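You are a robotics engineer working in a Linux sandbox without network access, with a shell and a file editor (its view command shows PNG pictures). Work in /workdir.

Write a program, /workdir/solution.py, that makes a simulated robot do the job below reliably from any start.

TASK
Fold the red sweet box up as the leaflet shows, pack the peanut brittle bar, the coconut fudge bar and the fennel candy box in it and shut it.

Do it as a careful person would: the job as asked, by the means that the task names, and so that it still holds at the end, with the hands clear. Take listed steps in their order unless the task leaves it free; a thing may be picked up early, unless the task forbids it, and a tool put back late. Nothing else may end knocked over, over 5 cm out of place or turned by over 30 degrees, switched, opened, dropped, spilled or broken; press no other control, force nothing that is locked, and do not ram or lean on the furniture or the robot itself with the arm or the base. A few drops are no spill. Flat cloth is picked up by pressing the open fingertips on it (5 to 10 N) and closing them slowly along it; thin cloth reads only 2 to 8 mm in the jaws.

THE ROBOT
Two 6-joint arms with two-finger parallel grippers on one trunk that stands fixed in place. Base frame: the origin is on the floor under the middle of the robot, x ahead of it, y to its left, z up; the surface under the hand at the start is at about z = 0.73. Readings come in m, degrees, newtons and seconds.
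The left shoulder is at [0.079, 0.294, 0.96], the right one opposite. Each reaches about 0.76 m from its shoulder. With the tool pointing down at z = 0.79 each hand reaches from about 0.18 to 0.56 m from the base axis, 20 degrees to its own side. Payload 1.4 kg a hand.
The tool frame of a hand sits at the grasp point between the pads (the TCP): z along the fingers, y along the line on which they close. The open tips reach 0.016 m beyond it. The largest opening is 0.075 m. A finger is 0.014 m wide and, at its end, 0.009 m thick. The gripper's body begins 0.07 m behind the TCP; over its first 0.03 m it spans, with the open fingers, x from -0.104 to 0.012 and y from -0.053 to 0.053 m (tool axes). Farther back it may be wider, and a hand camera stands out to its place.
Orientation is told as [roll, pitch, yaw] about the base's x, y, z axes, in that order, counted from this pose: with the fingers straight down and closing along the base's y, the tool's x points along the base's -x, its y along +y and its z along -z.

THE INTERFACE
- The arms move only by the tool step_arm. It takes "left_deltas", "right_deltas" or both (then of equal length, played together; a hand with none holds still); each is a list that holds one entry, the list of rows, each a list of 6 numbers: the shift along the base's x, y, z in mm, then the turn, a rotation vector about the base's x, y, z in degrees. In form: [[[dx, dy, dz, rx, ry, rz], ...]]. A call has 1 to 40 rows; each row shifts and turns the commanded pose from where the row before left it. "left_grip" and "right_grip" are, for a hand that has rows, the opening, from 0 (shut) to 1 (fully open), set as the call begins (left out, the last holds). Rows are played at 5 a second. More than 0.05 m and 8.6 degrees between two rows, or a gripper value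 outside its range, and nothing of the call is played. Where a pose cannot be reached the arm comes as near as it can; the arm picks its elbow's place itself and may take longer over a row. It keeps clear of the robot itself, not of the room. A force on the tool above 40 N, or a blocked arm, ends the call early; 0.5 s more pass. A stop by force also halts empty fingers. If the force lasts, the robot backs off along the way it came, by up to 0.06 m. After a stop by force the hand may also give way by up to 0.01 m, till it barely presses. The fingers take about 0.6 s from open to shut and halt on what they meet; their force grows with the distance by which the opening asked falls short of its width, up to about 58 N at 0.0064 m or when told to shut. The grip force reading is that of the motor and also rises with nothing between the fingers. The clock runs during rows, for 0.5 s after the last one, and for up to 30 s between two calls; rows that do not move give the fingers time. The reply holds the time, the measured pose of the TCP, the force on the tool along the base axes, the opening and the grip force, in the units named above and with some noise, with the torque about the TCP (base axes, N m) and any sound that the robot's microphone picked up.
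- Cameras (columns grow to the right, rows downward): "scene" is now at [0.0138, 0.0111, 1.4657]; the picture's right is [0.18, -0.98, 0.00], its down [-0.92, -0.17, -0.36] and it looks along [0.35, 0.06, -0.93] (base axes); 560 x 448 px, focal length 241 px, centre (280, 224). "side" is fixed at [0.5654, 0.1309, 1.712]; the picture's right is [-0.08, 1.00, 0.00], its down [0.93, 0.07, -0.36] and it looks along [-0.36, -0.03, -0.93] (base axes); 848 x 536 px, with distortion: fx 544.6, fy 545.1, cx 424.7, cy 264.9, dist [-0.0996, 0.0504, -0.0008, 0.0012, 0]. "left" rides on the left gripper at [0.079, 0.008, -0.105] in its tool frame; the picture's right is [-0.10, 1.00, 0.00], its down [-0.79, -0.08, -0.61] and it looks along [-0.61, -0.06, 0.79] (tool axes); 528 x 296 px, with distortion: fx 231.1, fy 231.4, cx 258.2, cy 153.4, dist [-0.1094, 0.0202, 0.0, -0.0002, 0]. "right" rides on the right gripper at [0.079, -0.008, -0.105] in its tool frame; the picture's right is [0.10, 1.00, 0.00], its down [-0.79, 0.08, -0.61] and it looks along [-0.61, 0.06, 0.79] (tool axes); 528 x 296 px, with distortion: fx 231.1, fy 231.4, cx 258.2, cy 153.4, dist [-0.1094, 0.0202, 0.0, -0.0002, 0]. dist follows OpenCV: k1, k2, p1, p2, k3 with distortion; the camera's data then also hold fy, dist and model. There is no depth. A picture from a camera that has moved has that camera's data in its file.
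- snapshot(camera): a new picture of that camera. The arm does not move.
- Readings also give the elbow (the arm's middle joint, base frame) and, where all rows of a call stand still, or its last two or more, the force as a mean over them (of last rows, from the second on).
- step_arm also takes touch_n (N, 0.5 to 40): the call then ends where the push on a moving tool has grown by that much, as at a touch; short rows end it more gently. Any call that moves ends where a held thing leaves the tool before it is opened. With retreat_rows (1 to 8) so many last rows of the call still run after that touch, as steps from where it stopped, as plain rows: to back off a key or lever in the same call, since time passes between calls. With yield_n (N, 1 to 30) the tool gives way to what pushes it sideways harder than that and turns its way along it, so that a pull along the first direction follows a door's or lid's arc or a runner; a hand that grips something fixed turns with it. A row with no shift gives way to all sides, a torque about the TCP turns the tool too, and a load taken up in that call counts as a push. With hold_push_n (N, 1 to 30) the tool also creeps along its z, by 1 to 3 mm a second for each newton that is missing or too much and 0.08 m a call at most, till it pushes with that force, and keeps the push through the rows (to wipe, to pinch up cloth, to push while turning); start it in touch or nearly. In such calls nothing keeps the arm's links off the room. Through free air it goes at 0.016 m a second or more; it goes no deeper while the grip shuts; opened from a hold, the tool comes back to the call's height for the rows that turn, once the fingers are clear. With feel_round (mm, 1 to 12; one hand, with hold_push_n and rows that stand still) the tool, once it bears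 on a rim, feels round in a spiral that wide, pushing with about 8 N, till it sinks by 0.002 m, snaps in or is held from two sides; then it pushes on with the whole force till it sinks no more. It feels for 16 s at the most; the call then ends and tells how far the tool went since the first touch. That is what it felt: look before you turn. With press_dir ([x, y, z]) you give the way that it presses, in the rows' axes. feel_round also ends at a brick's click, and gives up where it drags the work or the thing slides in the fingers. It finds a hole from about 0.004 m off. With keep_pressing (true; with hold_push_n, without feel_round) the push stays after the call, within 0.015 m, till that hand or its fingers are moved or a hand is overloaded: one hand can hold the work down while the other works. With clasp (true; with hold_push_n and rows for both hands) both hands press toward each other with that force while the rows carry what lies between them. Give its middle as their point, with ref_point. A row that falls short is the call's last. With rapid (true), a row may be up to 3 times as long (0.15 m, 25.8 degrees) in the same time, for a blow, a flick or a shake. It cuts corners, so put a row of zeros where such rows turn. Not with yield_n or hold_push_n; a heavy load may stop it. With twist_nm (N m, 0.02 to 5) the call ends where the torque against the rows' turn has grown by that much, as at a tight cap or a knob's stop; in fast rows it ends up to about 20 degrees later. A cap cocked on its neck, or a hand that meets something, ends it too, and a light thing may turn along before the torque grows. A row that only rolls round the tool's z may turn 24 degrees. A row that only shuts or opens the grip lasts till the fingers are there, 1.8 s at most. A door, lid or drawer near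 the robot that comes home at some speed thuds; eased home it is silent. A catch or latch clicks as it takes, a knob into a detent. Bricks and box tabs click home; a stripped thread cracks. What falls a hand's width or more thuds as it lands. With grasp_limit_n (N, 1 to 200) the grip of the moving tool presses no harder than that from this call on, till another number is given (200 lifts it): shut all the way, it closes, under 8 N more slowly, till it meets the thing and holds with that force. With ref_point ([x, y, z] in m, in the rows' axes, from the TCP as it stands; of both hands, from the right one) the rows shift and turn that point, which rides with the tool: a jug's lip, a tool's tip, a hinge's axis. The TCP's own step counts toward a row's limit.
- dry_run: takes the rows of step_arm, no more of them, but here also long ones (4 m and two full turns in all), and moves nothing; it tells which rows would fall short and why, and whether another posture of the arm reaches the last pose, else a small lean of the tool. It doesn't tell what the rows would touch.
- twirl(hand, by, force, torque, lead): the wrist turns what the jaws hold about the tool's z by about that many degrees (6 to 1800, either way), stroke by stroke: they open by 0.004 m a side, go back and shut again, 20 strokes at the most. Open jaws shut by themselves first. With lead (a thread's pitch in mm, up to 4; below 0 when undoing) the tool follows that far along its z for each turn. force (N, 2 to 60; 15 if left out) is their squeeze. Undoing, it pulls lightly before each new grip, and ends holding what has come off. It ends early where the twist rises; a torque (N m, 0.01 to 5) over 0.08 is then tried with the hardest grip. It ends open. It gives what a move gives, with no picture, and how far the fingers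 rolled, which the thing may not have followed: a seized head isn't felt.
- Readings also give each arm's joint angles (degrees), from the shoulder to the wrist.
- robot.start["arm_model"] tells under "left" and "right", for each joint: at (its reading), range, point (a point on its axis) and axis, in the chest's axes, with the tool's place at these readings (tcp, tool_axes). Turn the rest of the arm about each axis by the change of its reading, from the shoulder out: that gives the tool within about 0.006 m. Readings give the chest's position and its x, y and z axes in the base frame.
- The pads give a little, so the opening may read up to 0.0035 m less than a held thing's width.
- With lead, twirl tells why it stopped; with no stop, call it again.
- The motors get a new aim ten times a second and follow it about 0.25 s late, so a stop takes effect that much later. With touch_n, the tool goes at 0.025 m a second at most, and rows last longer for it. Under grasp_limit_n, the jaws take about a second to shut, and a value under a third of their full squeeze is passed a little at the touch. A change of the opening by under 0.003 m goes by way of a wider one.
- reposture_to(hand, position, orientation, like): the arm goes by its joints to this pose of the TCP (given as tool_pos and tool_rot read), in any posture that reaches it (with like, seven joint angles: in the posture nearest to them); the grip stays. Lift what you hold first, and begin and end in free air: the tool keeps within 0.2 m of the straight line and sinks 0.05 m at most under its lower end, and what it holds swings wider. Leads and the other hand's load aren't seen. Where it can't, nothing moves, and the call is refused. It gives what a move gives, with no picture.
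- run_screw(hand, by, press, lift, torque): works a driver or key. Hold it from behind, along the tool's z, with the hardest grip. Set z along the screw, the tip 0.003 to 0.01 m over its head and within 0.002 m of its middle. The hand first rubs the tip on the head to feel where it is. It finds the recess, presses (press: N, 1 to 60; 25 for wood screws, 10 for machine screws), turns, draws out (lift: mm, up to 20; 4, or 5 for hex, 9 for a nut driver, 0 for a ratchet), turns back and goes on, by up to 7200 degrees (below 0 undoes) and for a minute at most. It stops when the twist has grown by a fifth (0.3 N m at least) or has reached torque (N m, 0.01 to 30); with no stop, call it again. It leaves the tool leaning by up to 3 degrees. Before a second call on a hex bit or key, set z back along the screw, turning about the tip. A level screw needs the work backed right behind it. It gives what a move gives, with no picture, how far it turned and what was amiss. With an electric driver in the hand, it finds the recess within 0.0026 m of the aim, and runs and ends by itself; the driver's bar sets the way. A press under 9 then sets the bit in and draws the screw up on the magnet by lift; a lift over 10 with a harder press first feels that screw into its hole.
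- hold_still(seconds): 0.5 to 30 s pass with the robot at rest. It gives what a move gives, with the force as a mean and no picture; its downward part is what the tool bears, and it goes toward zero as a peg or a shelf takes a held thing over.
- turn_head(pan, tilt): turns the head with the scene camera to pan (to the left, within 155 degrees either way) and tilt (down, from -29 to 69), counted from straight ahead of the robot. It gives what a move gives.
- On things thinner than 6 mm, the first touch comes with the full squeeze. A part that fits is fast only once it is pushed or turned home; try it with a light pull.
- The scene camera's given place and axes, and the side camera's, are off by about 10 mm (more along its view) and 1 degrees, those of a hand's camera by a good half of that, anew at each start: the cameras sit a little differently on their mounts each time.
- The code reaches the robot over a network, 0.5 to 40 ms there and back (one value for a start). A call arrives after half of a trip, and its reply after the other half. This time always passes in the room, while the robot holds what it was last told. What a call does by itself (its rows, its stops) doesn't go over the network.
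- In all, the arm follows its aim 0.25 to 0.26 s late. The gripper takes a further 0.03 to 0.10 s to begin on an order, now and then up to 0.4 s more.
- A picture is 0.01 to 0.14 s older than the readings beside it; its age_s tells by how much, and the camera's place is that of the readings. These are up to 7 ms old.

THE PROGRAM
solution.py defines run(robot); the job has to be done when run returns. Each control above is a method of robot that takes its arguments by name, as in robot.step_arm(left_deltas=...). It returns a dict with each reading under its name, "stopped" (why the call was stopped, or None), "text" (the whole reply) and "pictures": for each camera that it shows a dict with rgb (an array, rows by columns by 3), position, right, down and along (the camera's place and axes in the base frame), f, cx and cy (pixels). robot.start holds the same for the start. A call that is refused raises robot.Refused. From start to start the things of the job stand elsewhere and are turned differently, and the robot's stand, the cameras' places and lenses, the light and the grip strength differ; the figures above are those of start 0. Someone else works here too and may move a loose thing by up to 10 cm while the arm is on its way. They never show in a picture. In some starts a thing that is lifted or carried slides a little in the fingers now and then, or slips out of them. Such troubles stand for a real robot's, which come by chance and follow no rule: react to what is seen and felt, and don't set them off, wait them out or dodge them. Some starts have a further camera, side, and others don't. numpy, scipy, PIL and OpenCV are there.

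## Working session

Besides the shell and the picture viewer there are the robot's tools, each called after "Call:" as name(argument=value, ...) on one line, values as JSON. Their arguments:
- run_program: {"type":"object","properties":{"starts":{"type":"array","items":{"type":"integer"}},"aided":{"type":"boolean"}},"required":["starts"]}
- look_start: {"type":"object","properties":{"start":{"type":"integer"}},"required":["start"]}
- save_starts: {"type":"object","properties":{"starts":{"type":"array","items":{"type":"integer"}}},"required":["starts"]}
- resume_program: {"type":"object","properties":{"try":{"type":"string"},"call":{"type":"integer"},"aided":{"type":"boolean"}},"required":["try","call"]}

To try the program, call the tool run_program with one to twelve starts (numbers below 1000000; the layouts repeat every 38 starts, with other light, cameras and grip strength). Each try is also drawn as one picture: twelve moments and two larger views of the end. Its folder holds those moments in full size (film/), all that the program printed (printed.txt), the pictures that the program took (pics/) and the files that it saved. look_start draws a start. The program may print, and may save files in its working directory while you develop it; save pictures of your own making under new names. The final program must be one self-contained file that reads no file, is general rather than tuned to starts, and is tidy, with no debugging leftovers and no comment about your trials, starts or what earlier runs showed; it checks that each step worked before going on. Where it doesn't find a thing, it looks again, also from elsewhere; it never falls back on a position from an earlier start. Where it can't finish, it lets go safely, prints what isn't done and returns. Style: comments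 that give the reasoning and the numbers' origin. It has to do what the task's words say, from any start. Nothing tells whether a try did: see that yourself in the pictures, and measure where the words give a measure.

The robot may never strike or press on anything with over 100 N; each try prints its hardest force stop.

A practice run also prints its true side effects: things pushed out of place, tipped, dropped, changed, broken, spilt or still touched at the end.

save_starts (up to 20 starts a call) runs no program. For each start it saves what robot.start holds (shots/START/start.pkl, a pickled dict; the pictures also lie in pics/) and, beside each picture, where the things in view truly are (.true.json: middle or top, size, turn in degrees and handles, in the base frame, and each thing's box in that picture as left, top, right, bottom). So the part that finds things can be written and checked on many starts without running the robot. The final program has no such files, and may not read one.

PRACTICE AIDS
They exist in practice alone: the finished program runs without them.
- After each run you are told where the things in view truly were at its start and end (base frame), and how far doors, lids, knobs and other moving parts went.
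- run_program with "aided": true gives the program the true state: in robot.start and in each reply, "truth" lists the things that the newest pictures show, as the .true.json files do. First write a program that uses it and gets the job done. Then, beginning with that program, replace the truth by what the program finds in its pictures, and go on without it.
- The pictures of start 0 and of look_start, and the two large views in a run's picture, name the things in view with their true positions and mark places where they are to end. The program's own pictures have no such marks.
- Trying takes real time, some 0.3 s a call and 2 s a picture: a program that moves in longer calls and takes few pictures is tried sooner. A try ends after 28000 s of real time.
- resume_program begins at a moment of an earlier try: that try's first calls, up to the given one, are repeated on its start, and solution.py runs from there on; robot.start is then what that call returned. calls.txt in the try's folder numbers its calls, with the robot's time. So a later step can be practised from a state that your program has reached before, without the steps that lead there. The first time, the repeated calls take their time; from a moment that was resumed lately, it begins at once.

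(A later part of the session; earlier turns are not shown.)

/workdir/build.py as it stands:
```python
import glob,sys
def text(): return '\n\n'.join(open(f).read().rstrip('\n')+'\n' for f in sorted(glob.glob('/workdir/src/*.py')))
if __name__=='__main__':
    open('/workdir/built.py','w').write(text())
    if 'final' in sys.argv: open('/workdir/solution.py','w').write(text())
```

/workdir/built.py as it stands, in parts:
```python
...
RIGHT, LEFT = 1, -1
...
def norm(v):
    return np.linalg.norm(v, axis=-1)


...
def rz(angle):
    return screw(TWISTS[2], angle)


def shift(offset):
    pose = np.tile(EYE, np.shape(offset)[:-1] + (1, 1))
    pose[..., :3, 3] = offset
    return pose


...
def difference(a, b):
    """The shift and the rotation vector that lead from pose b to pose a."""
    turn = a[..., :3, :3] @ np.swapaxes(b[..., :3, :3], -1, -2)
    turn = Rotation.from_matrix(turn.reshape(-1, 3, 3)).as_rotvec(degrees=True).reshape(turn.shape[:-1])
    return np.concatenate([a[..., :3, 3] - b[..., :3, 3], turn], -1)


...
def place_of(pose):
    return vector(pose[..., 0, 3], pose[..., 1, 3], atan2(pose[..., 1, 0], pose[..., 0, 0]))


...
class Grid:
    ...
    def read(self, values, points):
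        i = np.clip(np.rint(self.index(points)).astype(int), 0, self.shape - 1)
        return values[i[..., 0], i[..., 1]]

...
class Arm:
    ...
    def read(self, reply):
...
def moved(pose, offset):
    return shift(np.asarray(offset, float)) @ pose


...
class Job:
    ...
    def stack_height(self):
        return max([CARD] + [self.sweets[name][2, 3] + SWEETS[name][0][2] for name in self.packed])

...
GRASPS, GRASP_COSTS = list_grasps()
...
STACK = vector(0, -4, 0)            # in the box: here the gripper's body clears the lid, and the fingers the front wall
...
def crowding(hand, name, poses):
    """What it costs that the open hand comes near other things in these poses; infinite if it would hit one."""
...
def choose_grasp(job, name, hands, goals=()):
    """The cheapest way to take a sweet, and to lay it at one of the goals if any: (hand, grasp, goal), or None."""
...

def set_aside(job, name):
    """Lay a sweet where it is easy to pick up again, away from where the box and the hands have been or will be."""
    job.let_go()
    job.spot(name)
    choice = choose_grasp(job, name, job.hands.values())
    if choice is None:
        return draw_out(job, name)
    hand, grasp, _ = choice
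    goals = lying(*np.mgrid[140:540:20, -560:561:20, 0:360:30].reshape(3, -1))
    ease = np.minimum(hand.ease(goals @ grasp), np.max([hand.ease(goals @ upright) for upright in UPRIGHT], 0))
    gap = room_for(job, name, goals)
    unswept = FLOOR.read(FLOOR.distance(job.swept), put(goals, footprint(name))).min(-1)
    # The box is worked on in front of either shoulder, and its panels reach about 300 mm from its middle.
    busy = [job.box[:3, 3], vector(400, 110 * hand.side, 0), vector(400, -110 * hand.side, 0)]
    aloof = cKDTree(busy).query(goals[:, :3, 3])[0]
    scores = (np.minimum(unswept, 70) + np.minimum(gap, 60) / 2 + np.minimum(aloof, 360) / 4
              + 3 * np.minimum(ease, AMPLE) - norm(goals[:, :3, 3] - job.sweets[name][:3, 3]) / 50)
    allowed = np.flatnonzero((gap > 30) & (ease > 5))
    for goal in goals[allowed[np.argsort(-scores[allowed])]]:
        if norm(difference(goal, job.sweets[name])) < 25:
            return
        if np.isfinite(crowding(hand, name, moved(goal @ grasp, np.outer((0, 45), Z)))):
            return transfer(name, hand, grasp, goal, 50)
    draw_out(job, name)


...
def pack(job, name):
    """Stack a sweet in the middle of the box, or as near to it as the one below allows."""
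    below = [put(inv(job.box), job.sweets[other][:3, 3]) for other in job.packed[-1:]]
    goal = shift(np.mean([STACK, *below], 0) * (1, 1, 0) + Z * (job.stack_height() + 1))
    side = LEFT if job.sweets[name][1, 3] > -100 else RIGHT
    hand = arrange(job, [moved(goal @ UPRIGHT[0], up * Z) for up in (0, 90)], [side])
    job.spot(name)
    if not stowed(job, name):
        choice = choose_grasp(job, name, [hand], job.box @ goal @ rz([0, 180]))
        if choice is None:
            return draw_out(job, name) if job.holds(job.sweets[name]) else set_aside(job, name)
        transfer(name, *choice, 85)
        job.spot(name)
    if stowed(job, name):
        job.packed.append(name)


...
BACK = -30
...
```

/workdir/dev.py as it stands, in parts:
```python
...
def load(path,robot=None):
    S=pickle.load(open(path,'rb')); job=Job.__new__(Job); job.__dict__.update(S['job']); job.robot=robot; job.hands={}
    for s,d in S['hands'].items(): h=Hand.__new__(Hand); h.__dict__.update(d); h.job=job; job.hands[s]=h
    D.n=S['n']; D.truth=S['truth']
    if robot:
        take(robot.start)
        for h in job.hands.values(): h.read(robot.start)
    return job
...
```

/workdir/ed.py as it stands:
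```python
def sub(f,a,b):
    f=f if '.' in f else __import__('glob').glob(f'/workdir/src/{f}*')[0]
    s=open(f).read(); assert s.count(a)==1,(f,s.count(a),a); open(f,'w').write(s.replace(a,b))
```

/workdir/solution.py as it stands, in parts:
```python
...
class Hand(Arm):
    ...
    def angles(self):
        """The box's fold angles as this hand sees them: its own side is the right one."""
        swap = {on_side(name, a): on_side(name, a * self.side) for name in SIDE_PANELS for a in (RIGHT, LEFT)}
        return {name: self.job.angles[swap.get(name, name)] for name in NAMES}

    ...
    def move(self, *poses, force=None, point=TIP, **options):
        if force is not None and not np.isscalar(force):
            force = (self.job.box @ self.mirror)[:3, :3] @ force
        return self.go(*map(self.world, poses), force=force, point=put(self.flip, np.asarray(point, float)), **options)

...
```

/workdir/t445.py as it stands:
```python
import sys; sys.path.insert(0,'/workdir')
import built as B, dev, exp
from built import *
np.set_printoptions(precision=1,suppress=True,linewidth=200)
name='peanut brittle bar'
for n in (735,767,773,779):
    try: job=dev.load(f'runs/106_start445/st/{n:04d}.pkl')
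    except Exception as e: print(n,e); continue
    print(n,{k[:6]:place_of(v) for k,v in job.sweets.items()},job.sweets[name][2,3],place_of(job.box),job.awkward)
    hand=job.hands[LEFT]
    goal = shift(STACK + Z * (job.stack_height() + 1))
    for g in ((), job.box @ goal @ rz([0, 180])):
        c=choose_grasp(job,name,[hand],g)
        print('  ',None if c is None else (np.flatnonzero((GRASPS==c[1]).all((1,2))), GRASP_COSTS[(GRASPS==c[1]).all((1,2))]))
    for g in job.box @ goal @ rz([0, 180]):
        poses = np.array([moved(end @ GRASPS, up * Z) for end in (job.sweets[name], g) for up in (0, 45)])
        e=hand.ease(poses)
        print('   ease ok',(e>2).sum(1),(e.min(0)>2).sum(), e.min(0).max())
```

View /workdir/runs/106_start445/film.png

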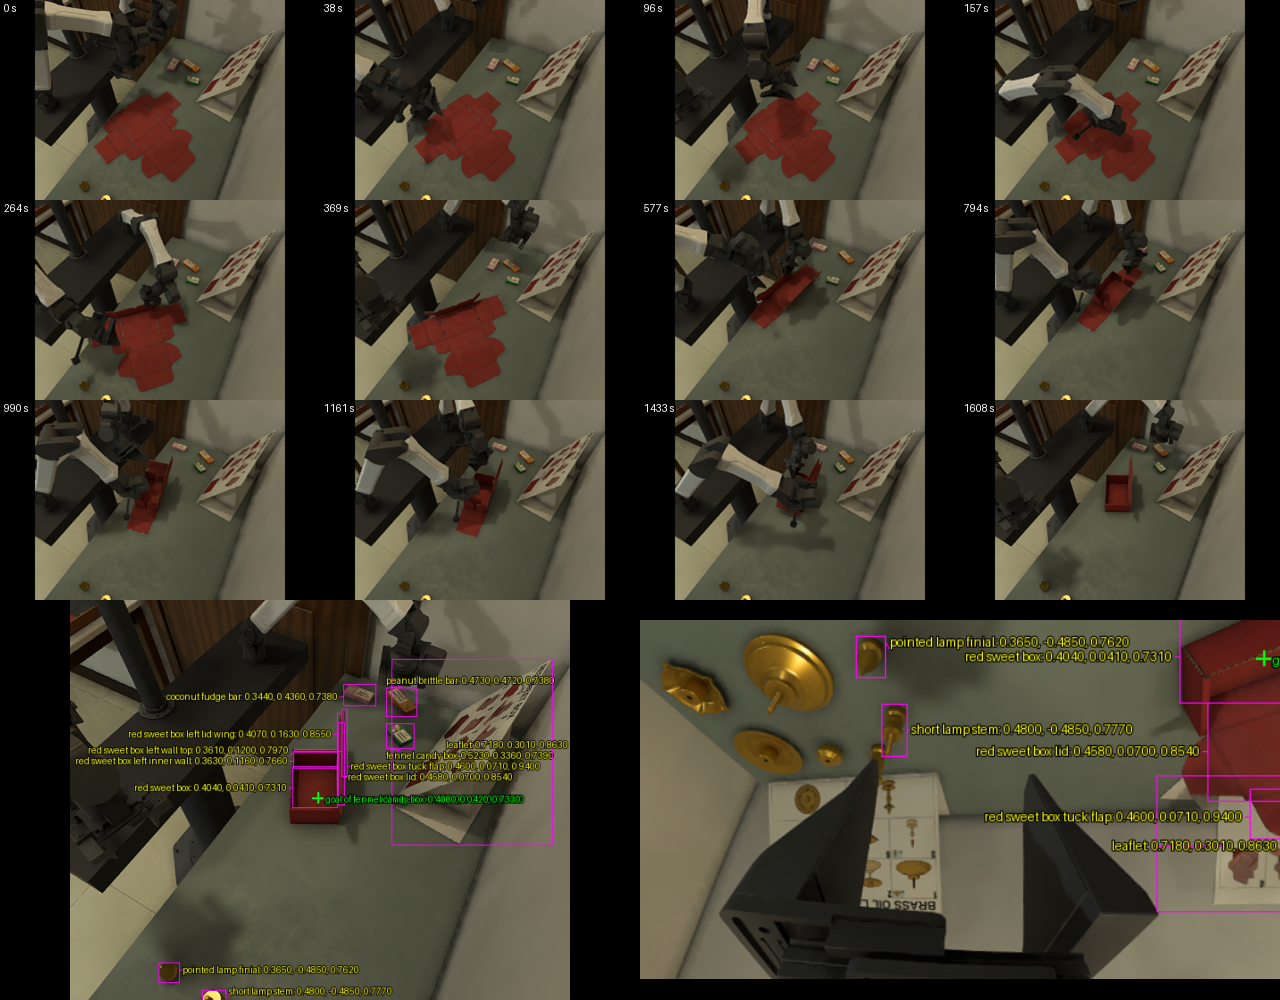

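```bash
cd /workdir && sed -i 's/^np.set_printoptions/from builtins import print\nnp.set_printoptions/' t445.py && time timeout 100 python3 t445.py
```

```text
735 {'peanut': array([520., 440., 150.]), 'coconu': array([340., 440.,   0.]), 'fennel': array([520., 340., -30.])} 0.0 [403.8  55.9 -83.7] []
   (array([270]), array([0]))
   (array([270]), array([0]))
   ease ok [ 510  495 1397 1363] 181 23.192125405402336
   ease ok [ 510  495 1397 1363] 491 34.586673363697365
767 {'peanut': array([517.4, 440.6, 149.2]), 'coconu': array([340., 440.,   0.]), 'fennel': array([517.6, 341.6, 149.6])} 0.0 [402.1  43.3 -61.5] []
   (array([270]), array([0]))
   (array([270]), array([0]))
   ease ok [521 507 907 883] 84 13.0
   ease ok [521 507 907 883] 413 35.10172000830547
773 {'peanut': array([465. , 475.8, 148.1]), 'coconu': array([340., 440.,   0.]), 'fennel': array([517.6, 341.6, 149.6])} 0.0 [402.1  43.3 -61.5] []
   (array([180]), array([15]))
   None
   ease ok [333 314 907 883] 50 11.0
   ease ok [333 314 907 883] 177 21.0
779 {'peanut': array([464.4, 475.6, 148. ]), 'coconu': array([340., 440.,   0.]), 'fennel': array([517.6, 341.6, 149.6])} 0.0 [402.1  43.3 -61.5] []
   (array([180]), array([15]))
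   None
   ease ok [334 314 907 883] 50 11.0
   ease ok [334 314 907 883] 175 21.730429161352298
real	0m11.807s
user	0m11.512s
sys	0m0.361s
```

```bash
cd /workdir && python3 - <<'E'
from ed import sub
import inspect
print(inspect.getsource(sub))
E
grep -h "raise_lid:2543" runs/106_start*/log.txt | sed 's/  */ /g' | cut -c1-170; for d in runs/106_start*; do echo $d $(grep -c "raise_lid:2543" $d/log.txt) $(head -1 $d/printed.txt); done; ls -d runs/103_*; grep -H "^calls" runs/10[26]_*/printed.txt | cut -c1-120
```

```text
def sub(f,a,b):
    f=f if '.' in f else __import__('glob').glob(f'/workdir/src/{f}*')[0]
    s=open(f).read(); assert s.count(a)==1,(f,s.count(a),a); open(f,'w').write(s.replace(a,b))

998 1949s raise_lid:2543 r [ -5 -84 198] err[0 1 2][0 0 0] F[0. 0. 0.] w0.0 lid=-3 | box[ 0.8 2.2 -0.8] t0
1048 2053s raise_lid:2543 r [ -4 -114 155] err[1 0 3][0 0 0] F[0. 0. 0.] w0.0 lid=0 | box[-0.5 0.2 -0.2] t0
1007 2013s raise_lid:2543 r [ -5 -82 198] err[0 1 2][0 0 0] F[0. 0. 0.] w0.1 lid=-3 | box[-1.3 0.1 0.3] t0
943 1806s raise_lid:2543 l [ -3 -74 207] err[2 0 0][0 0 0] F[0. 0. 0.] w0.1 lid=-1 flap=62 | box[-0.2 -0.1 -0.5] t0
995 1920s raise_lid:2543 r [ -6 -110 165] err[-1 -3 0][0 0 0] F[0. 0. 0.] w0.1 | box[16.4 3.2 8.2] t0
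1018 1967s raise_lid:2543 l [ -5 -101 170] err[0 1 5][0 0 0] F[0. 0. 0.] w0.0 lid=1 flap=67 | box[-0.5 0.1 0.6] t0
1079 2193s raise_lid:2543 r [ -5 -104 151] err[0 3 0][0 0 0] F[0. 0. 0.] w0.4 lid=8 | box[-1. 1.3 0.3] t0
827 1606s raise_lid:2543 r [ -5 -85 199] err[ 0 -2 1][0 0 0] F[0. 0. 0.] w0.0 lid=-3 | box[-2.7 -2.1 -1.5] t0
runs/106_start419 0 0 (('lift', -1), None, -30, 0)
runs/106_start421 2 1 (('abort', 56), None, -30, 0)
runs/106_start422 0 7 (('abort', 46), None, -20, 0)
runs/106_start425 1 9 (('lift', 1.5), ('abort', 56), -25, 0)
runs/106_start427 0 6 (('lift', -2), None, -12, 0)
runs/106_start431 0 10 (('abort', 66), None, -25, 0)
runs/106_start436 4 4 (('abort', 56), None, -15, 0)
runs/106_start445 0 5 (('wide', 0), None, -30, 20)
runs/106_start447 0 2 (('wide', 0), None, -25, 12)
runs/106_start448 0 3 (('lift', 0), None, -20, 0)
runs/106_start450 0 8 (('wide', 0), None, -20, 16)
runs/106_start454 1 11 (('lift', -1), ('abort', 56), -20, 0)
runs/103_start380
runs/103_start381
runs/103_start383
runs/103_start384
runs/103_start387
runs/103_start389
runs/103_start392
runs/103_start396
runs/103_start398
runs/103_start410
runs/103_start413
runs/103_start414
runs/102_start13/printed.txt:calls 880 clock 1651 real 3668 cpu 310
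runs/102_start15/printed.txt:calls 941 clock 1824 real 4170 cpu 373
runs/102_start19/printed.txt:calls 941 clock 1805 real 4015 cpu 347
runs/102_start20/printed.txt:calls 986 clock 1898 real 4136 cpu 353
runs/102_start25/printed.txt:calls 1004 clock 1917 real 4140 cpu 399
runs/102_start27/printed.txt:calls 914 clock 1670 real 3657 cpu 275
runs/102_start28/printed.txt:calls 462 clock 827 real 1391 cpu 200
runs/102_start29/printed.txt:calls 888 clock 1721 real 3781 cpu 285
runs/102_start31/printed.txt:calls 1105 clock 2031 real 4197 cpu 340
runs/102_start32/printed.txt:calls 847 clock 1653 real 3704 cpu 307
runs/102_start36/printed.txt:calls 814 clock 1528 real 3391 cpu 249
runs/102_start37/printed.txt:calls 991 clock 1875 real 4182 cpu 306
runs/106_start419/printed.txt:calls 1022 clock 1907 real 3815 cpu 325
runs/106_start421/printed.txt:calls 1092 clock 2152 real 4226 cpu 419
runs/106_start422/printed.txt:calls 894 clock 1740 real 3548 cpu 346
runs/106_start425/printed.txt:calls 1051 clock 2133 real 4503 cpu 563
runs/106_start427/printed.txt:calls 918 clock 1760 real 3432 cpu 318
runs/106_start431/printed.txt:calls 842 clock 1619 real 3234 cpu 251
runs/106_start436/printed.txt:calls 1090 clock 2209 real 4346 cpu 566
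runs/106_start445/printed.txt:calls 803 clock 1608 real 3397 cpu 348
runs/106_start447/printed.txt:calls 941 clock 1775 real 3558 cpu 300
runs/106_start448/printed.txt:calls 970 clock 1906 real 3931 cpu 414
runs/106_start450/printed.txt:calls 854 clock 1663 real 3260 cpu 281
runs/106_start454/printed.txt:calls 874 clock 1700 real 3367 cpu 334
```

```bash
cd /workdir && python3 - <<'E'
p='src/75_sweets.py'; s=open(p).read()
s=s.replace('''def set_aside(job, name):
    """Lay a sweet where it is easy to pick up again, away from where the box and the hands have been or will be."""
''','''def set_aside(job, name, must_move=False):
    """Lay a sweet where it is easy to pick up again, away from where the box and the hands have been or will be."""
''')
s=s.replace('''    allowed = np.flatnonzero((gap > 30) & (ease > 5))
''','''    far = norm(goals[:, :3, 3] - job.sweets[name][:3, 3]) > 45 * must_move - 1
    allowed = np.flatnonzero((gap > 30) & (ease > 5) & far)
''') if False else s
s=s.replace('''    for goal in goals[allowed[np.argsort(-scores[allowed])]]:
        if norm(difference(goal, job.sweets[name])) < 25:
            return
        if np.isfinite(crowding(hand, name, moved(goal @ grasp, np.outer((0, 45), Z)))):
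''','''    for goal in goals[allowed[np.argsort(-scores[allowed])]]:
        if norm(difference(goal, job.sweets[name])) < 25:
            if not must_move:
                return
        elif np.isfinite(crowding(hand, name, moved(goal @ grasp, np.outer((0, 45), Z)))):
''')
s=s.replace('''else set_aside(job, name)
        transfer''','''else set_aside(job, name, must_move=True)
        transfer''')
open(p,'w').write(s)
E
python3 build.py && cat > t445.py <<'E'
import sys; sys.path.insert(0,'/workdir')
import built as B, dev, exp
from built import *
from builtins import print
np.set_printoptions(precision=1,suppress=True,linewidth=200)
name='peanut brittle bar'
Job.spot=lambda *a:None; Job.let_go=lambda *a:None
def tr(name,hand,grasp,goal,h): print('  move to',place_of(goal)); hand.job.sweets[name]=goal
B.transfer=tr; B.draw_out=lambda *a:print('  draw')
for n in (773,779,791):
    job=dev.load(f'runs/106_start445/st/{n:04d}.pkl')
    hand=job.hands[LEFT]
    goal = shift(STACK + Z * (job.stack_height() + 1))
    for _ in range(4):
        c=choose_grasp(job,name,[hand],job.box @ goal @ rz([0, 180]))
        print(n,place_of(job.sweets[name]),None if c is None else GRASP_COSTS[(GRASPS==c[1]).all((1,2))])
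        if c is not None: break
        B.set_aside(job,name,must_move=True)
E
time timeout 100 python3 t445.py
```

```text
773 [465.  475.8 148.1] None
  move to [360. 360. 180.]
773 [360. 360. 180.] [0]
779 [464.4 475.6 148. ] None
  move to [360. 360. 180.]
779 [360. 360. 180.] [0]
791 [463.5 476.7 148.8] None
  move to [360. 360. 180.]
791 [360. 360. 180.] [0]
real	0m16.690s
user	0m16.701s
sys	0m0.549s
```

```bash
cd /workdir && python3 - <<'E'
from ed import sub
sub('80',"BACK = -30\n","")
sub('80',"    start, end = job.angles['lid'], BACK\n","    start, end = job.angles['lid'], -25                     # from this far back it springs to about upright\n")
sub('75','''    """Lay a sweet where it is easy to pick up again, away from where the box and the hands have been or will be."""
''','''    """Lay a sweet where it is easy to pick up again, away from where the box and the hands have been or will be.
    It may turn out to lie there already; but one that no grasp takes from there into the box must move."""
''')
E
python3 build.py && python3 build.py final && python3 -m py_compile solution.py && awk 'length>120' solution.py | head; python3 -m pyflakes solution.py 2>&1 | head; grep -n -i -E "open\(|truth|pickle|import (dev|exp|sys|os)|\brun [0-9]|start [0-9]|BACK\b" solution.py | head; head -30 solution.py; wc -l solution.py; cat ff.sh
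(timeout 150 ./ff.sh 102 13 27 2>&1 | tail -12 | cut -c1-170) & (timeout 150 python3 fake2.py runs/104_start381 2>&1 | tail -14 | cut -c1-170); wait
```

```text
python3.13: No module named pyflakes
200:    'base': (None, (0, 59), -Y, whole([(93.3, -59), (93.3, 59)])),      # the lid's weight can rock the box back
202:    'back': ('base', (0, 59), Y, whole([(89.9, 59), (89.9, 123.8)])),
203:    'lid': ('back', (0, 123.8), Y, whole([(82, 123.8), (82, 238.5)])),
208:    'back ear': ('back', (89.9, 0), X, EAR),
461:                     for back in [np.interp(z, zs, backs)]
462:                     for x in np.linspace(back, 6, 2 + int((6 - back) / spacing / 2))
728:        """Let go of whatever the fingers touch, and draw them back."""
730:        self.job.fresh &= not 5 < self.job.angles['back'] < 45      # the box may rock back
733:        for back, up in ((50, 15), (25, 40), (0, 50)):
734:            pose = moved(backed(self.aim, back), up * Z)
"""Fold the red sweet box (a roll-end tray with a tuck lid), pack the three sweets in it and shut it.

Lengths are in mm, angles in degrees, forces in N. The world frame is the robot's base frame with z = 0 on the
table. Poses are 4 x 4 matrices, and most functions take whole arrays of them.

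The box frame has its origin in the middle of the box's floor, y toward the lid and x toward the right side wall.
The box is symmetric, so every move is written for the right hand and the right side; the left hand plays it mirrored.
"""
from functools import partial
from heapq import heappop, heappush

import cv2
import numpy as np
from scipy.ndimage import distance_transform_edt
from scipy.optimize import least_squares
from scipy.spatial import cKDTree
from scipy.spatial.transform import Rotation

DEG = np.pi / 180
TABLE = 730                 # height of the table in the base frame
RIGHT, LEFT = 1, -1
EYE = np.eye(4)
X, Y, Z = np.eye(3)


class Trouble(Exception):
    """A step did not go as planned: the hands let go, and the program looks again before it goes on."""


class OutOfReach(Trouble):
2683 solution.py
#!/bin/bash
# ff.sh run starts... : fake runs, two at a time
r=$1; shift
printf "%s\n" "$@" | xargs -P2 -I{} sh -c "OMP_NUM_THREADS=1 timeout 400 python3 fake.py runs/${r}_start{} $FF > f{}.txt 2>&1"
for s in "$@"; do echo "== $s"; cat f$s.txt | sed -E 's/ +/ /g; s/\.[0-9]+//g; s/\. / /g; s/\.\]/]/g; s/ True sim.*//' | tr '\n' ';' | sed -E 's/fold in the //g; s/ place //g; s/ brittle bar| fudge bar| candy box//g'; echo; done
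hold r [41.  4. 60. 99. 99. 29.]
shut_jaws r [41. -1. 60. 99. 99. 29.]
bend_ r [40. -1. 60. 88. 99. 16.]
carry r [40. -1. 60. 99. 99. 25.]
retreat r [41. -1. 60. 99. 99. 22.]
fold_flap l [99. -1. 60. 99. 99. 20.]
shut_jaws l [99.  5. 60. 99. 99. 20.]
bend_ l [99. -1. 60. 73. 99. 12.]
release l [99. 14. 60. 99. 99. 43.]
pin l [43. -1. 60. 99. 99. 39.]
raise_lid r [99. 60. 60. 99. 99. 19.]
retreat l [45. -1. 60. 99. 99. 36.]
pin r [43. -1. 60. 99. 99. 30.]
tuck_lid l [87. 17. 60. 99. 99. 34.]
```

```bash
cd /workdir && sleep 45; for s in 13 27; do echo == $s; cat f$s.txt | sed -E 's/ +/ /g; s/\.[0-9]+//g' | tr '\n' ';' | cut -c1-1500; echo; done; pgrep -af fake.py
```

```text
== 13
 shoved to [ 422 -146 -16]; place [ 390. -120. -48.] right [12.];raise the front wall True sim 98 pics 5 cpu 19; place [ 390. -120. -36.] right [12.]; place [300. -40. -12.] right [6]; moved coconut fudge bar [500. 460. -60.]; moved fennel candy box [260. 480. 0.]; place [315. -40. 24.] right [12.];raise the back wall True sim 305 pics 17 cpu 22; place [330. -40. 12.] right [12.];fold in the back ears True sim 367 pics 21 cpu 6; place [329 -40. 12] right [12.];fold in the front ears True sim 396 pics 23 cpu 4; place [345. -40. 6.] left [12.];fold in the back ears True sim 461 pics 27 cpu 6; place [345. -40. 0.] left [12.];fold in the front ears True sim 505 pics 30 cpu 6; place [345. -40. -12.] left [12.]; place [344 -40 -11] left [12.]; place [345. -40. 0.] left [12.]; place [375. -40. 0.] left [12.];lock the side walls True sim 683 pics 41 cpu 23; place [405. 20. 0.] right [12.]; place [404 20 0] right [12.]; place [404 20 0] right [12.];lock the side walls True sim 826 pics 49 cpu 17; place [390. 20. 24.] left [12.]; moved peanut brittle bar [386 18 -66];pack the peanut brittle bar True sim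 876 pics 54 cpu 12; place [389 20. 23] left [12.]; moved coconut fudge bar [386 18 -66];pack the coconut fudge bar True sim 903 pics 58 cpu 8; place [389 20. 23] left [12.]; moved fennel candy box [386 18 -66];pack the fennel candy box True sim 934 pics 62 cpu 9; place [375. 20. 6.] right [12.];fold in the lid's wings True sim 979 pics 65 cpu 4; place [374 20 6. ] left [12.];fold in the

== 27
 place [ 405. -120. -54.] right [12.];raise the front wall True sim 75 pics 4 cpu 11; place [ 405. -140. -42.] right [12.]; place [345. 40. 18.] left [5]; moved peanut brittle bar [520. 440. 150.]; moved coconut fudge bar [340. 440. 180.]; place [360. 40. -12.] left [12.];raise the back wall True sim 269 pics 16 cpu 22; place [359 39 -12. ] right [8];fold in the back ears True sim 318 pics 19 cpu 6; place [375. 40. -6.] right [12.];fold in the front ears True sim 362 pics 22 cpu 6; place [374 39 -6] left [9]; moved fennel candy box [520. 340. -30.];fold in the back ears True sim 446 pics 28 cpu 10; place [374 39 -6] left [12.];fold in the front ears True sim 471 pics 30 cpu 5; place [374 39 -6] left [11]; place [374 39 -6] left [12.]; place [375. 40. 12.] left [12.]; place [420. 40. 12.] left [12.];lock the side walls True sim 646 pics 40 cpu 22; place [419 40 12] right [12.]; place [419 40 12] right [12.]; place [419 40 12] right [12.];lock the side walls True sim 775 pics 47 cpu 14; place [419 40 12] left [7.]; moved peanut brittle bar [415 39 102];pack the peanut brittle bar True sim 812 pics 51 cpu 11; place [419 40 12] left [7]; moved coconut fudge bar [415 39 102];pack the coconut fudge bar True sim 841 pics 55 cpu 9; place [419 40 12] left [8.]; moved fennel candy box [415 39 -77];pack the fennel candy box True sim 870 pics 59 cpu 8; place [420. 40. 0.] right [12.];fold in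 the lid's wings True sim 911 pics 62 cpu 4; place [420. 40. 6.] left [12.];fold in the lid's wing
```

```bash
cd /workdir && for s in 13 27; do grep -E "shut the lid|fold the tuck|Error|Trying|Not done" f$s.txt | cut -c1-140; done; cp solution.py solution_107.py; cp -r src src_107; ls -d runs/*_start4[5-9][0-9] | sed 's/.*start//' | sort -n | tr '\n' ' '
```

```text
fold the tuck flap True sim 1058 pics 70 cpu 8.6
shut the lid True sim 1093 pics 72 cpu 10.0
fold the tuck flap True sim 1013 pics 69 cpu 8.4
shut the lid True sim 1049 pics 71 cpu 9.4
450 454 
```

Call:
run_program(starts=[469,470,471,472,473,474,475,476,477,478,479,480], aided=false)

```text
start 469: the program ran to its end; ended at 1830 s after 921 calls; force stops 1, the hardest at 40 N; side effects: none; picture: runs/107_start469/film.png
truly, at the start (base frame, m): red sweet box middle [0.435, -0.162, 0.731], turned -104.0 degrees; peanut brittle bar middle [0.354, 0.42, 0.738], turned 77.0 degrees; red sweet box inside top [0.439, -0.163, 0.733], turned -104.0 degrees; coconut fudge bar middle [0.488, 0.166, 0.738], turned 13.0 degrees; fennel candy box middle [0.345, 0.15, 0.739], turned 67.0 degrees; red sweet box front wall middle [0.346, -0.14, 0.731], turned to 0.0 degrees (shut 90.0, open 0.0); red sweet box left front ear middle [0.376, -0.028, 0.731], turned to -0.0 degrees (shut 90.0, open 0.0); red sweet box right front ear middle [0.319, -0.253, 0.731], turned to -0.0 degrees (shut 90.0, open 0.0); red sweet box left outer wall middle [0.466, -0.04, 0.731], turned to -0.0 degrees (shut 90.0, open 0.0); red sweet box left wall top middle [0.475, -0.006, 0.731], turned to 0.0 degrees (shut 90.0, open 0.0); red sweet box right outer wall middle [0.404, -0.285, 0.731], turned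 to -0.0 degrees (shut 90.0, open 0.0); red sweet box left inner wall middle [0.483, 0.029, 0.731], turned to 0.0 degrees (shut 90.0, open 0.0); red sweet box back wall middle [0.524, -0.185, 0.731], turned to -0.0 degrees (shut 90.0, open 0.0); red sweet box right wall top middle [0.395, -0.319, 0.731], turned to 0.0 degrees (shut 90.0, open 0.0); red sweet box left back ear middle [0.551, -0.072, 0.731], turned to 0.0 degrees (shut 90.0, open 0.0); red sweet box right inner wall middle [0.386, -0.354, 0.731], turned to 0.0 degrees (shut 90.0, open 0.0)
truly, at the end (base frame, m): red sweet box middle [0.376, 0.013, 0.731], turned -96.0 degrees; peanut brittle bar middle [0.37, 0.016, 0.741], turned -95.0 degrees; red sweet box inside top [0.38, 0.013, 0.733], turned -96.0 degrees; coconut fudge bar middle [0.371, 0.015, 0.757], turned 85.0 degrees; fennel candy box middle [0.371, 0.014, 0.775], turned -94.0 degrees; red sweet box right wall top middle [0.368, -0.077, 0.797], turned to 83.7 degrees (shut 90.0, open 0.0); red sweet box lid middle [0.377, 0.013, 0.794], turned to 91.6 degrees (shut 90.0, open 0.0); red sweet box right lid wing middle [0.37, -0.064, 0.77], turned to 100.6 degrees (shut 90.0, open 0.0); red sweet box right inner wall middle [0.368, -0.073, 0.765], turned to 95.7 degrees (shut 90.0, open 0.0); red sweet box right outer wall middle [0.367, -0.08, 0.764], turned to 89.6 degrees (shut 90.0, open 0.0); red sweet box right back ear middle [0.4, -0.08, 0.762], turned to 89.5 degrees (shut 90.0, open 0.0); red sweet box right front ear middle [0.335, -0.073, 0.763], turned to 89.5 degrees (shut 90.0, open 0.0); red sweet box back wall middle [0.435, 0.007, 0.764], turned to 90.7 degrees (shut 90.0, open 0.0); red sweet box tuck flap middle [0.32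, 0.019, 0.763], turned to 88.0 degrees (shut 90.0, open 0.0); red sweet box front wall middle [0.317, 0.019, 0.764], turned to 89.2 degrees (shut 90.0, open 0.0); red sweet box left wall top middle [0.385, 0.103, 0.797], turned to 80.9 degrees (shut 90.0, open 0.0)
truly, parts that move: red sweet box front wall turns from 90 (shut) to 0 (open) degrees: 0 at the start, 0 to 151.1 on the way, 89.2 at the end; red sweet box left front ear turns from 90 (shut) to 0 (open) degrees: -0 at the start, -39 to 151.3 on the way, 89.5 at the end; red sweet box right front ear turns from 90 (shut) to 0 (open) degrees: -0 at the start, -39 to 150.4 on the way, 89.5 at the end; red sweet box left outer wall turns from 90 (shut) to 0 (open) degrees: -0 at the start, -0.1 to 90.4 on the way, 89.6 at the end; red sweet box left wall top turns from 90 (shut) to 0 (open) degrees: 0 at the start, -1.6 to 98.7 on the way, 80.9 at the end; red sweet box right outer wall turns from 90 (shut) to 0 (open) degrees: -0 at the start, -0.1 to 90.4 on the way, 89.6 at the end; red sweet box left inner wall turns from 90 (shut) to 0 (open) degrees: 0 at the start, -0.1 to 110.8 on the way, 98.4 at the end; red sweet box back wall turns from 90 (shut) to 0 (open) degrees: -0 at the start, -0.1 to 147.9 on the way, 90.7 at the end
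Trying to raise the back wall: stopped in row 1 (right hand): the force on the tool passed its limit at 40 N (the readings are from after the stop); the commanded pose is now the measured one
Trying to raise the back wall: the jaws missed the coconut fudge bar
The box is packed and shut.

start 470: the program ran to its end; ended at 1781 s after 967 calls; force stops 2, the hardest at 40 N; side effects: none; picture: runs/107_start470/film.png
truly, at the start (base frame, m): red sweet box middle [0.41, -0.115, 0.731], turned -84.0 degrees; peanut brittle bar middle [0.358, 0.211, 0.738], turned 171.0 degrees; red sweet box inside top [0.414, -0.115, 0.733], turned -84.0 degrees; coconut fudge bar middle [0.449, 0.366, 0.738], turned 180.0 degrees; fennel candy box middle [0.485, 0.216, 0.739], turned 179.0 degrees; red sweet box left front ear middle [0.308, -0.009, 0.731], turned to -0.0 degrees (shut 90.0, open 0.0); red sweet box left inner wall middle [0.39, 0.081, 0.731], turned to 0.0 degrees (shut 90.0, open 0.0); red sweet box front wall middle [0.319, -0.125, 0.731], turned to 0.0 degrees (shut 90.0, open 0.0); red sweet box left wall top middle [0.393, 0.046, 0.731], turned to 0.0 degrees (shut 90.0, open 0.0); red sweet box left outer wall middle [0.397, 0.01, 0.731], turned to -0.0 degrees (shut 90.0, open 0.0); red sweet box right front ear middle [0.333, -0.24, 0.731], turned to -0.0 degrees (shut 90.0, open 0.0); red sweet box left back ear middle [0.488, 0.01, 0.731], turned to 0.0 degrees (shut 90.0, open 0.0); red sweet box back wall middle [0.501, -0.106, 0.731], turned to -0.0 degrees (shut 90.0, open 0.0); red sweet box right outer wall middle [0.423, -0.24, 0.731], turned to -0.0 degrees (shut 90.0, open 0.0); red sweet box right wall top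 middle [0.427, -0.276, 0.731], turned to 0.0 degrees (shut 90.0, open 0.0); leaflet middle [0.69, 0.264, 0.863], turned -95.0 degrees
truly, at the end (base frame, m): red sweet box middle [0.368, 0.001, 0.731], turned -90.0 degrees; peanut brittle bar middle [0.354, -0.003, 0.741], turned 91.0 degrees; red sweet box inside top [0.372, 0.001, 0.733], turned -90.0 degrees; coconut fudge bar middle [0.35, -0.004, 0.757], turned 91.0 degrees; fennel candy box middle [0.348, -0.008, 0.775], turned 90.0 degrees; red sweet box right wall top middle [0.368, -0.089, 0.797], turned to 89.5 degrees (shut 90.0, open 0.0); red sweet box lid middle [0.369, 0.001, 0.794], turned to 91.4 degrees (shut 90.0, open 0.0); red sweet box front wall middle [0.309, 0.002, 0.764], turned to 88.8 degrees (shut 90.0, open 0.0); red sweet box tuck flap middle [0.312, 0.001, 0.763], turned to 88.1 degrees (shut 90.0, open 0.0); red sweet box right front ear middle [0.335, -0.089, 0.763], turned to 89.5 degrees (shut 90.0, open 0.0); red sweet box right lid wing middle [0.369, -0.076, 0.77], turned to 100.8 degrees (shut 90.0, open 0.0); red sweet box right inner wall middle [0.368, -0.085, 0.765], turned to 89.9 degrees (shut 90.0, open 0.0); red sweet box right outer wall middle [0.368, -0.092, 0.764], turned to 89.6 degrees (shut 90.0, open 0.0); red sweet box right back ear middle [0.4, -0.089, 0.762], turned to 89.5 degrees (shut 90.0, open 0.0); red sweet box left wall top middle [0.368, 0.092, 0.797], turned to 80.8 degrees (shut 90.0, open 0.0); red sweet box left front ear middle [0.335, 0.092, 0.763], turned to 89.5 degrees (shut 90.0, open 0.0)
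truly, parts that move: red sweet box left front ear turns from 90 (shut) to 0 (open) degrees: -0 at the start, -47.1 to 149.7 on the way, 89.5 at the end; red sweet box left inner wall turns from 90 (shut) to 0 (open) degrees: 0 at the start, -1 to 111.5 on the way, 98.5 at the end; red sweet box front wall turns from 90 (shut) to 0 (open) degrees: 0 at the start, 0 to 153.2 on the way, 88.8 at the end; red sweet box left wall top turns from 90 (shut) to 0 (open) degrees: 0 at the start, -1 to 99.1 on the way, 80.8 at the end; red sweet box left outer wall turns from 90 (shut) to 0 (open) degrees: -0 at the start, -0.4 to 90.4 on the way, 89.6 at the end; red sweet box right front ear turns from 90 (shut) to 0 (open) degrees: -0 at the start, -47.1 to 154.2 on the way, 89.5 at the end; red sweet box left back ear turns from 90 (shut) to 0 (open) degrees: 0 at the start, -28.7 to 158.4 on the way, 89.5 at the end; red sweet box back wall turns from 90 (shut) to 0 (open) degrees: -0 at the start, -0 to 148.4 on the way, 90.9 at the end
Trying to raise the back wall: stopped in row 1 (right hand): the force on the tool passed its limit at 40 N (the readings are from after the stop); the commanded pose is now the measured one
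Trying to raise the back wall: stopped in row 1 (right hand): the force on the tool passed its limit at 40 N (the readings are from after the stop); the commanded pose is now the measured one
Trying to fold in the back ears: the jaws missed the peanut brittle bar
The box is packed and shut.

start 471: the program ran to its end; ended at 2324 s after 1253 calls; force stops 1, the hardest at 40 N; side effects: none; picture: runs/107_start471/film.png
truly, at the start (base frame, m): red sweet box middle [0.394, -0.178, 0.731], turned -111.0 degrees; peanut brittle bar middle [0.336, 0.118, 0.738], turned -60.0 degrees; red sweet box inside top [0.397, -0.18, 0.733], turned -111.0 degrees; coconut fudge bar middle [0.312, 0.346, 0.738], turned -136.0 degrees; fennel candy box middle [0.424, 0.242, 0.739], turned 156.0 degrees; red sweet box front wall middle [0.308, -0.146, 0.731], turned to 0.0 degrees (shut 90.0, open 0.0); red sweet box left front ear middle [0.351, -0.037, 0.731], turned to -0.0 degrees (shut 90.0, open 0.0); red sweet box left outer wall middle [0.439, -0.061, 0.731], turned to -0.0 degrees (shut 90.0, open 0.0); red sweet box left wall top middle [0.451, -0.027, 0.731], turned to 0.0 degrees (shut 90.0, open 0.0); red sweet box right front ear middle [0.268, -0.255, 0.731], turned to -0.0 degrees (shut 90.0, open 0.0); red sweet box left inner wall middle [0.464, 0.006, 0.731], turned to 0.0 degrees (shut 90.0, open 0.0); red sweet box back wall middle [0.479, -0.211, 0.731], turned to -0.0 degrees (shut 90.0, open 0.0); red sweet box right outer wall middle [0.349, -0.296, 0.731], turned to -0.0 degrees (shut 90.0, open 0.0); red sweet box left back ear middle [0.519, -0.102, 0.731], turned to 0.0 degrees (shut 90.0, open 0.0); red sweet box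 right wall top middle [0.336, -0.329, 0.731], turned to 0.0 degrees (shut 90.0, open 0.0); red sweet box right back ear middle [0.436, -0.319, 0.731], turned to 0.0 degrees (shut 90.0, open 0.0)
truly, at the end (base frame, m): red sweet box middle [0.478, -0.04, 0.731], turned -106.0 degrees; peanut brittle bar middle [0.463, -0.036, 0.741], turned -106.0 degrees; red sweet box inside top [0.481, -0.041, 0.733], turned -106.0 degrees; coconut fudge bar middle [0.464, -0.037, 0.757], turned 75.0 degrees; fennel candy box middle [0.463, -0.037, 0.775], turned 74.0 degrees; red sweet box tuck flap middle [0.417, -0.023, 0.845], turned to 64.7 degrees (shut 90.0, open 0.0); red sweet box right lid wing middle [0.453, -0.113, 0.809], turned to 100.4 degrees (shut 90.0, open 0.0); red sweet box lid middle [0.487, -0.042, 0.828], turned to 55.2 degrees (shut 90.0, open 0.0); red sweet box right wall top middle [0.453, -0.126, 0.797], turned to 84.5 degrees (shut 90.0, open 0.0); red sweet box right front ear middle [0.422, -0.118, 0.762], turned to 89.5 degrees (shut 90.0, open 0.0); red sweet box right inner wall middle [0.454, -0.123, 0.765], turned to 94.8 degrees (shut 90.0, open 0.0); red sweet box right outer wall middle [0.452, -0.13, 0.764], turned to 89.6 degrees (shut 90.0, open 0.0); red sweet box front wall middle [0.421, -0.024, 0.764], turned to 91.2 degrees (shut 90.0, open 0.0); red sweet box right back ear middle [0.484, -0.135, 0.762], turned to 89.5 degrees (shut 90.0, open 0.0); red sweet box left lid wing middle [0.495, 0.036, 0.809], turned to 100.0 degrees (shut 90.0, open 0.0); red sweet box left wall top middle [0.502, 0.047, 0.797], turned to 83.1 degrees (shut 90.0, open 0.0)
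truly, parts that move: red sweet box front wall turns from 90 (shut) to 0 (open) degrees: 0 at the start, 0 to 152.8 on the way, 91.2 at the end; red sweet box left front ear turns from 90 (shut) to 0 (open) degrees: -0 at the start, -45.7 to 150.3 on the way, 89.5 at the end; red sweet box left outer wall turns from 90 (shut) to 0 (open) degrees: -0 at the start, -0.1 to 90.4 on the way, 89.6 at the end; red sweet box left wall top turns from 90 (shut) to 0 (open) degrees: 0 at the start, -1.3 to 97.9 on the way, 83.1 at the end; red sweet box right front ear turns from 90 (shut) to 0 (open) degrees: -0 at the start, -45.7 to 152.2 on the way, 89.5 at the end; red sweet box left inner wall turns from 90 (shut) to 0 (open) degrees: 0 at the start, -0.3 to 111.4 on the way, 96.2 at the end; red sweet box back wall turns from 90 (shut) to 0 (open) degrees: -0 at the start, -0.1 to 147.8 on the way, 91.2 at the end; red sweet box right outer wall turns from 90 (shut) to 0 (open) degrees: -0 at the start, -0.2 to 90.4 on the way, 89.6 at the end
Trying to raise the back wall: stopped in row 9 (right hand): the arm was blocked; the commanded pose is now the measured one
Trying to raise the back wall: stopped in row 2 (right hand): the force on the tool passed its limit at 40 N (the readings are from after the stop); the commanded pose is now the measured one
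Trying to fold in the front ears: the right hand finds no clear way
Trying to fold in the front ears: the left hand finds no clear way
Not done: shut the lid.

start 472: the program ran to its end; ended at 1762 s after 925 calls; force stops 2, the hardest at 40 N; side effects: none; picture: runs/107_start472/film.png
truly, at the start (base frame, m): red sweet box middle [0.456, 0.156, 0.731], turned -46.0 degrees; peanut brittle bar middle [0.291, 0.381, 0.738], turned -171.0 degrees; red sweet box inside top [0.459, 0.159, 0.733], turned -46.0 degrees; coconut fudge bar middle [0.228, 0.497, 0.738], turned 135.0 degrees; fennel candy box middle [0.454, 0.405, 0.739], turned -91.0 degrees; red sweet box left inner wall middle [0.319, 0.298, 0.731], turned to 0.0 degrees (shut 90.0, open 0.0); red sweet box left wall top middle [0.344, 0.273, 0.731], turned to 0.0 degrees (shut 90.0, open 0.0); red sweet box left back ear middle [0.44, 0.303, 0.731], turned to 0.0 degrees (shut 90.0, open 0.0); red sweet box front wall middle [0.39, 0.093, 0.731], turned to 0.0 degrees (shut 90.0, open 0.0); red sweet box left outer wall middle [0.369, 0.247, 0.731], turned to -0.0 degrees (shut 90.0, open 0.0); red sweet box left front ear middle [0.31, 0.178, 0.731], turned to -0.0 degrees (shut 90.0, open 0.0); red sweet box left lid wing middle [0.513, 0.359, 0.731], turned to 0.0 degrees (shut 90.0, open 0.0); leaflet middle [0.451, 0.635, 0.863], turned -47.0 degrees; red sweet box right front ear middle [0.472, 0.01, 0.731], turned to -0.0 degrees (shut 90.0, open 0.0); red sweet box back wall middle [0.522, 0.22, 0.731], turned to -0.0 degrees (shut 90.0, open 0.0); red sweet box lid middle [0.587, 0.282, 0.731], turned to -0.0 degrees (shut 90.0, open 0.0)
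truly, at the end (base frame, m): red sweet box middle [0.432, 0.204, 0.731], turned -60.0 degrees; peanut brittle bar middle [0.421, 0.201, 0.741], turned -61.0 degrees; red sweet box inside top [0.436, 0.206, 0.733], turned -60.0 degrees; coconut fudge bar middle [0.421, 0.201, 0.757], turned -61.0 degrees; fennel candy box middle [0.421, 0.201, 0.775], turned -60.0 degrees; red sweet box left wall top middle [0.387, 0.282, 0.797], turned to 83.8 degrees (shut 90.0, open 0.0); red sweet box lid middle [0.433, 0.205, 0.794], turned to 91.5 degrees (shut 90.0, open 0.0); red sweet box front wall middle [0.381, 0.174, 0.764], turned to 89.5 degrees (shut 90.0, open 0.0); red sweet box tuck flap middle [0.384, 0.176, 0.763], turned to 88.1 degrees (shut 90.0, open 0.0); red sweet box left front ear middle [0.358, 0.265, 0.763], turned to 89.5 degrees (shut 90.0, open 0.0); red sweet box left lid wing middle [0.394, 0.271, 0.771], turned to 101.5 degrees (shut 90.0, open 0.0); red sweet box right wall top middle [0.478, 0.127, 0.797], turned to 80.9 degrees (shut 90.0, open 0.0); red sweet box left inner wall middle [0.389, 0.279, 0.765], turned to 95.5 degrees (shut 90.0, open 0.0); red sweet box left outer wall middle [0.385, 0.285, 0.764], turned to 89.6 degrees (shut 90.0, open 0.0); red sweet box right lid wing middle [0.472, 0.138, 0.77], turned to 100.2 degrees (shut 90.0, open 0.0); red sweet box right front ear middle [0.449, 0.11, 0.763], turned to 89.5 degrees (shut 90.0, open 0.0)
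truly, parts that move: red sweet box left inner wall turns from 90 (shut) to 0 (open) degrees: 0 at the start, 0 to 110.7 on the way, 95.5 at the end; red sweet box left wall top turns from 90 (shut) to 0 (open) degrees: 0 at the start, -1.7 to 98.7 on the way, 83.8 at the end; red sweet box left back ear turns from 90 (shut) to 0 (open) degrees: 0 at the start, -25.6 to 161.4 on the way, 89.5 at the end; red sweet box front wall turns from 90 (shut) to 0 (open) degrees: 0 at the start, 0 to 153.4 on the way, 89.5 at the end; red sweet box left outer wall turns from 90 (shut) to 0 (open) degrees: -0 at the start, -0.1 to 90.4 on the way, 89.6 at the end; red sweet box left front ear turns from 90 (shut) to 0 (open) degrees: -0 at the start, -48 to 155.6 on the way, 89.5 at the end; red sweet box left lid wing turns from 90 (shut) to 0 (open) degrees: 0 at the start, -2.2 to 172 on the way, 101.5 at the end; red sweet box right front ear turns from 90 (shut) to 0 (open) degrees: -0 at the start, -48 to 150.4 on the way, 89.5 at the end
Trying to raise the front wall: stopped in row 3 (left hand): the force on the tool passed its limit at 40 N (the readings are from after the stop); the commanded pose is now the measured one
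Trying to pack the coconut fudge bar: the left arm did not arrive
Trying to shut the lid: stopped in row 2 (left hand): the force on the tool passed its limit at 40 N (the readings are from after the stop); the commanded pose is now the measured one
The box is packed and shut.

start 473: the program ran to its end; ended at 2018 s after 1050 calls; force stops 0; side effects: none; picture: runs/107_start473/film.png
truly, at the start (base frame, m): red sweet box middle [0.245, -0.218, 0.731], turned -114.0 degrees; peanut brittle bar middle [0.264, 0.109, 0.738], turned 169.0 degrees; red sweet box inside top [0.249, -0.219, 0.733], turned -114.0 degrees; coconut fudge bar middle [0.261, 0.292, 0.738], turned -45.0 degrees; fennel candy box middle [0.369, 0.167, 0.739], turned -100.0 degrees; red sweet box left outer wall middle [0.295, -0.102, 0.731], turned to -0.0 degrees (shut 90.0, open 0.0); red sweet box left back ear middle [0.374, -0.147, 0.731], turned to 0.0 degrees (shut 90.0, open 0.0); red sweet box left wall top middle [0.31, -0.069, 0.731], turned to 0.0 degrees (shut 90.0, open 0.0); leaflet middle [0.594, 0.259, 0.863], turned -91.0 degrees; red sweet box back wall middle [0.329, -0.254, 0.731], turned to -0.0 degrees (shut 90.0, open 0.0); red sweet box left front ear middle [0.209, -0.075, 0.731], turned to -0.0 degrees (shut 90.0, open 0.0); red sweet box left inner wall middle [0.324, -0.037, 0.731], turned to 0.0 degrees (shut 90.0, open 0.0); red sweet box front wall middle [0.161, -0.181, 0.731], turned to 0.0 degrees (shut 90.0, open 0.0); red sweet box left lid wing middle [0.454, -0.193, 0.731], turned to 0.0 degrees (shut 90.0, open 0.0); red sweet box lid middle [0.411, -0.29, 0.731], turned to -0.0 degrees (shut 90.0, open 0.0); red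 sweet box right outer wall middle [0.194, -0.333, 0.731], turned to -0.0 degrees (shut 90.0, open 0.0)
truly, at the end (base frame, m): red sweet box middle [0.393, -0.029, 0.731], turned -72.0 degrees; peanut brittle bar middle [0.391, -0.033, 0.741], turned -73.0 degrees; red sweet box inside top [0.397, -0.028, 0.733], turned -72.0 degrees; coconut fudge bar middle [0.389, -0.034, 0.757], turned 101.0 degrees; fennel candy box middle [0.384, -0.032, 0.775], turned -72.0 degrees; red sweet box left wall top middle [0.365, 0.057, 0.797], turned to 84.4 degrees (shut 90.0, open 0.0); red sweet box lid middle [0.395, -0.029, 0.794], turned to 92.8 degrees (shut 90.0, open 0.0); red sweet box left lid wing middle [0.371, 0.045, 0.77], turned to 101.0 degrees (shut 90.0, open 0.0); red sweet box left inner wall middle [0.366, 0.053, 0.765], turned to 94.9 degrees (shut 90.0, open 0.0); red sweet box left front ear middle [0.334, 0.047, 0.762], turned to 89.5 degrees (shut 90.0, open 0.0); red sweet box left outer wall middle [0.364, 0.06, 0.764], turned to 89.6 degrees (shut 90.0, open 0.0); red sweet box left back ear middle [0.397, 0.067, 0.763], turned to 89.5 degrees (shut 90.0, open 0.0); red sweet box front wall middle [0.337, -0.047, 0.764], turned to 90.4 degrees (shut 90.0, open 0.0); red sweet box tuck flap middle [0.34, -0.046, 0.763], turned to 86.7 degrees (shut 90.0, open 0.0); red sweet box back wall middle [0.449, -0.011, 0.764], turned to 89.5 degrees (shut 90.0, open 0.0); red sweet box right wall top middle [0.42, -0.115, 0.797], turned to 82.8 degrees (shut 90.0, open 0.0)
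truly, parts that move: red sweet box left outer wall turns from 90 (shut) to 0 (open) degrees: -0 at the start, -0.1 to 90.4 on the way, 89.6 at the end; red sweet box left back ear turns from 90 (shut) to 0 (open) degrees: 0 at the start, -27.8 to 159.8 on the way, 89.5 at the end; red sweet box left wall top turns from 90 (shut) to 0 (open) degrees: 0 at the start, -1.3 to 98.6 on the way, 84.4 at the end; red sweet box back wall turns from 90 (shut) to 0 (open) degrees: -0 at the start, -0 to 148.1 on the way, 89.5 at the end; red sweet box left front ear turns from 90 (shut) to 0 (open) degrees: -0 at the start, -44.4 to 151.5 on the way, 89.5 at the end; red sweet box left inner wall turns from 90 (shut) to 0 (open) degrees: 0 at the start, -0.1 to 110.5 on the way, 94.9 at the end; red sweet box front wall turns from 90 (shut) to 0 (open) degrees: 0 at the start, 0 to 152.5 on the way, 90.4 at the end; red sweet box left lid wing turns from 90 (shut) to 0 (open) degrees: 0 at the start, 0 to 172 on the way, 101 at the end
Trying to pack the peanut brittle bar: the jaws missed the card
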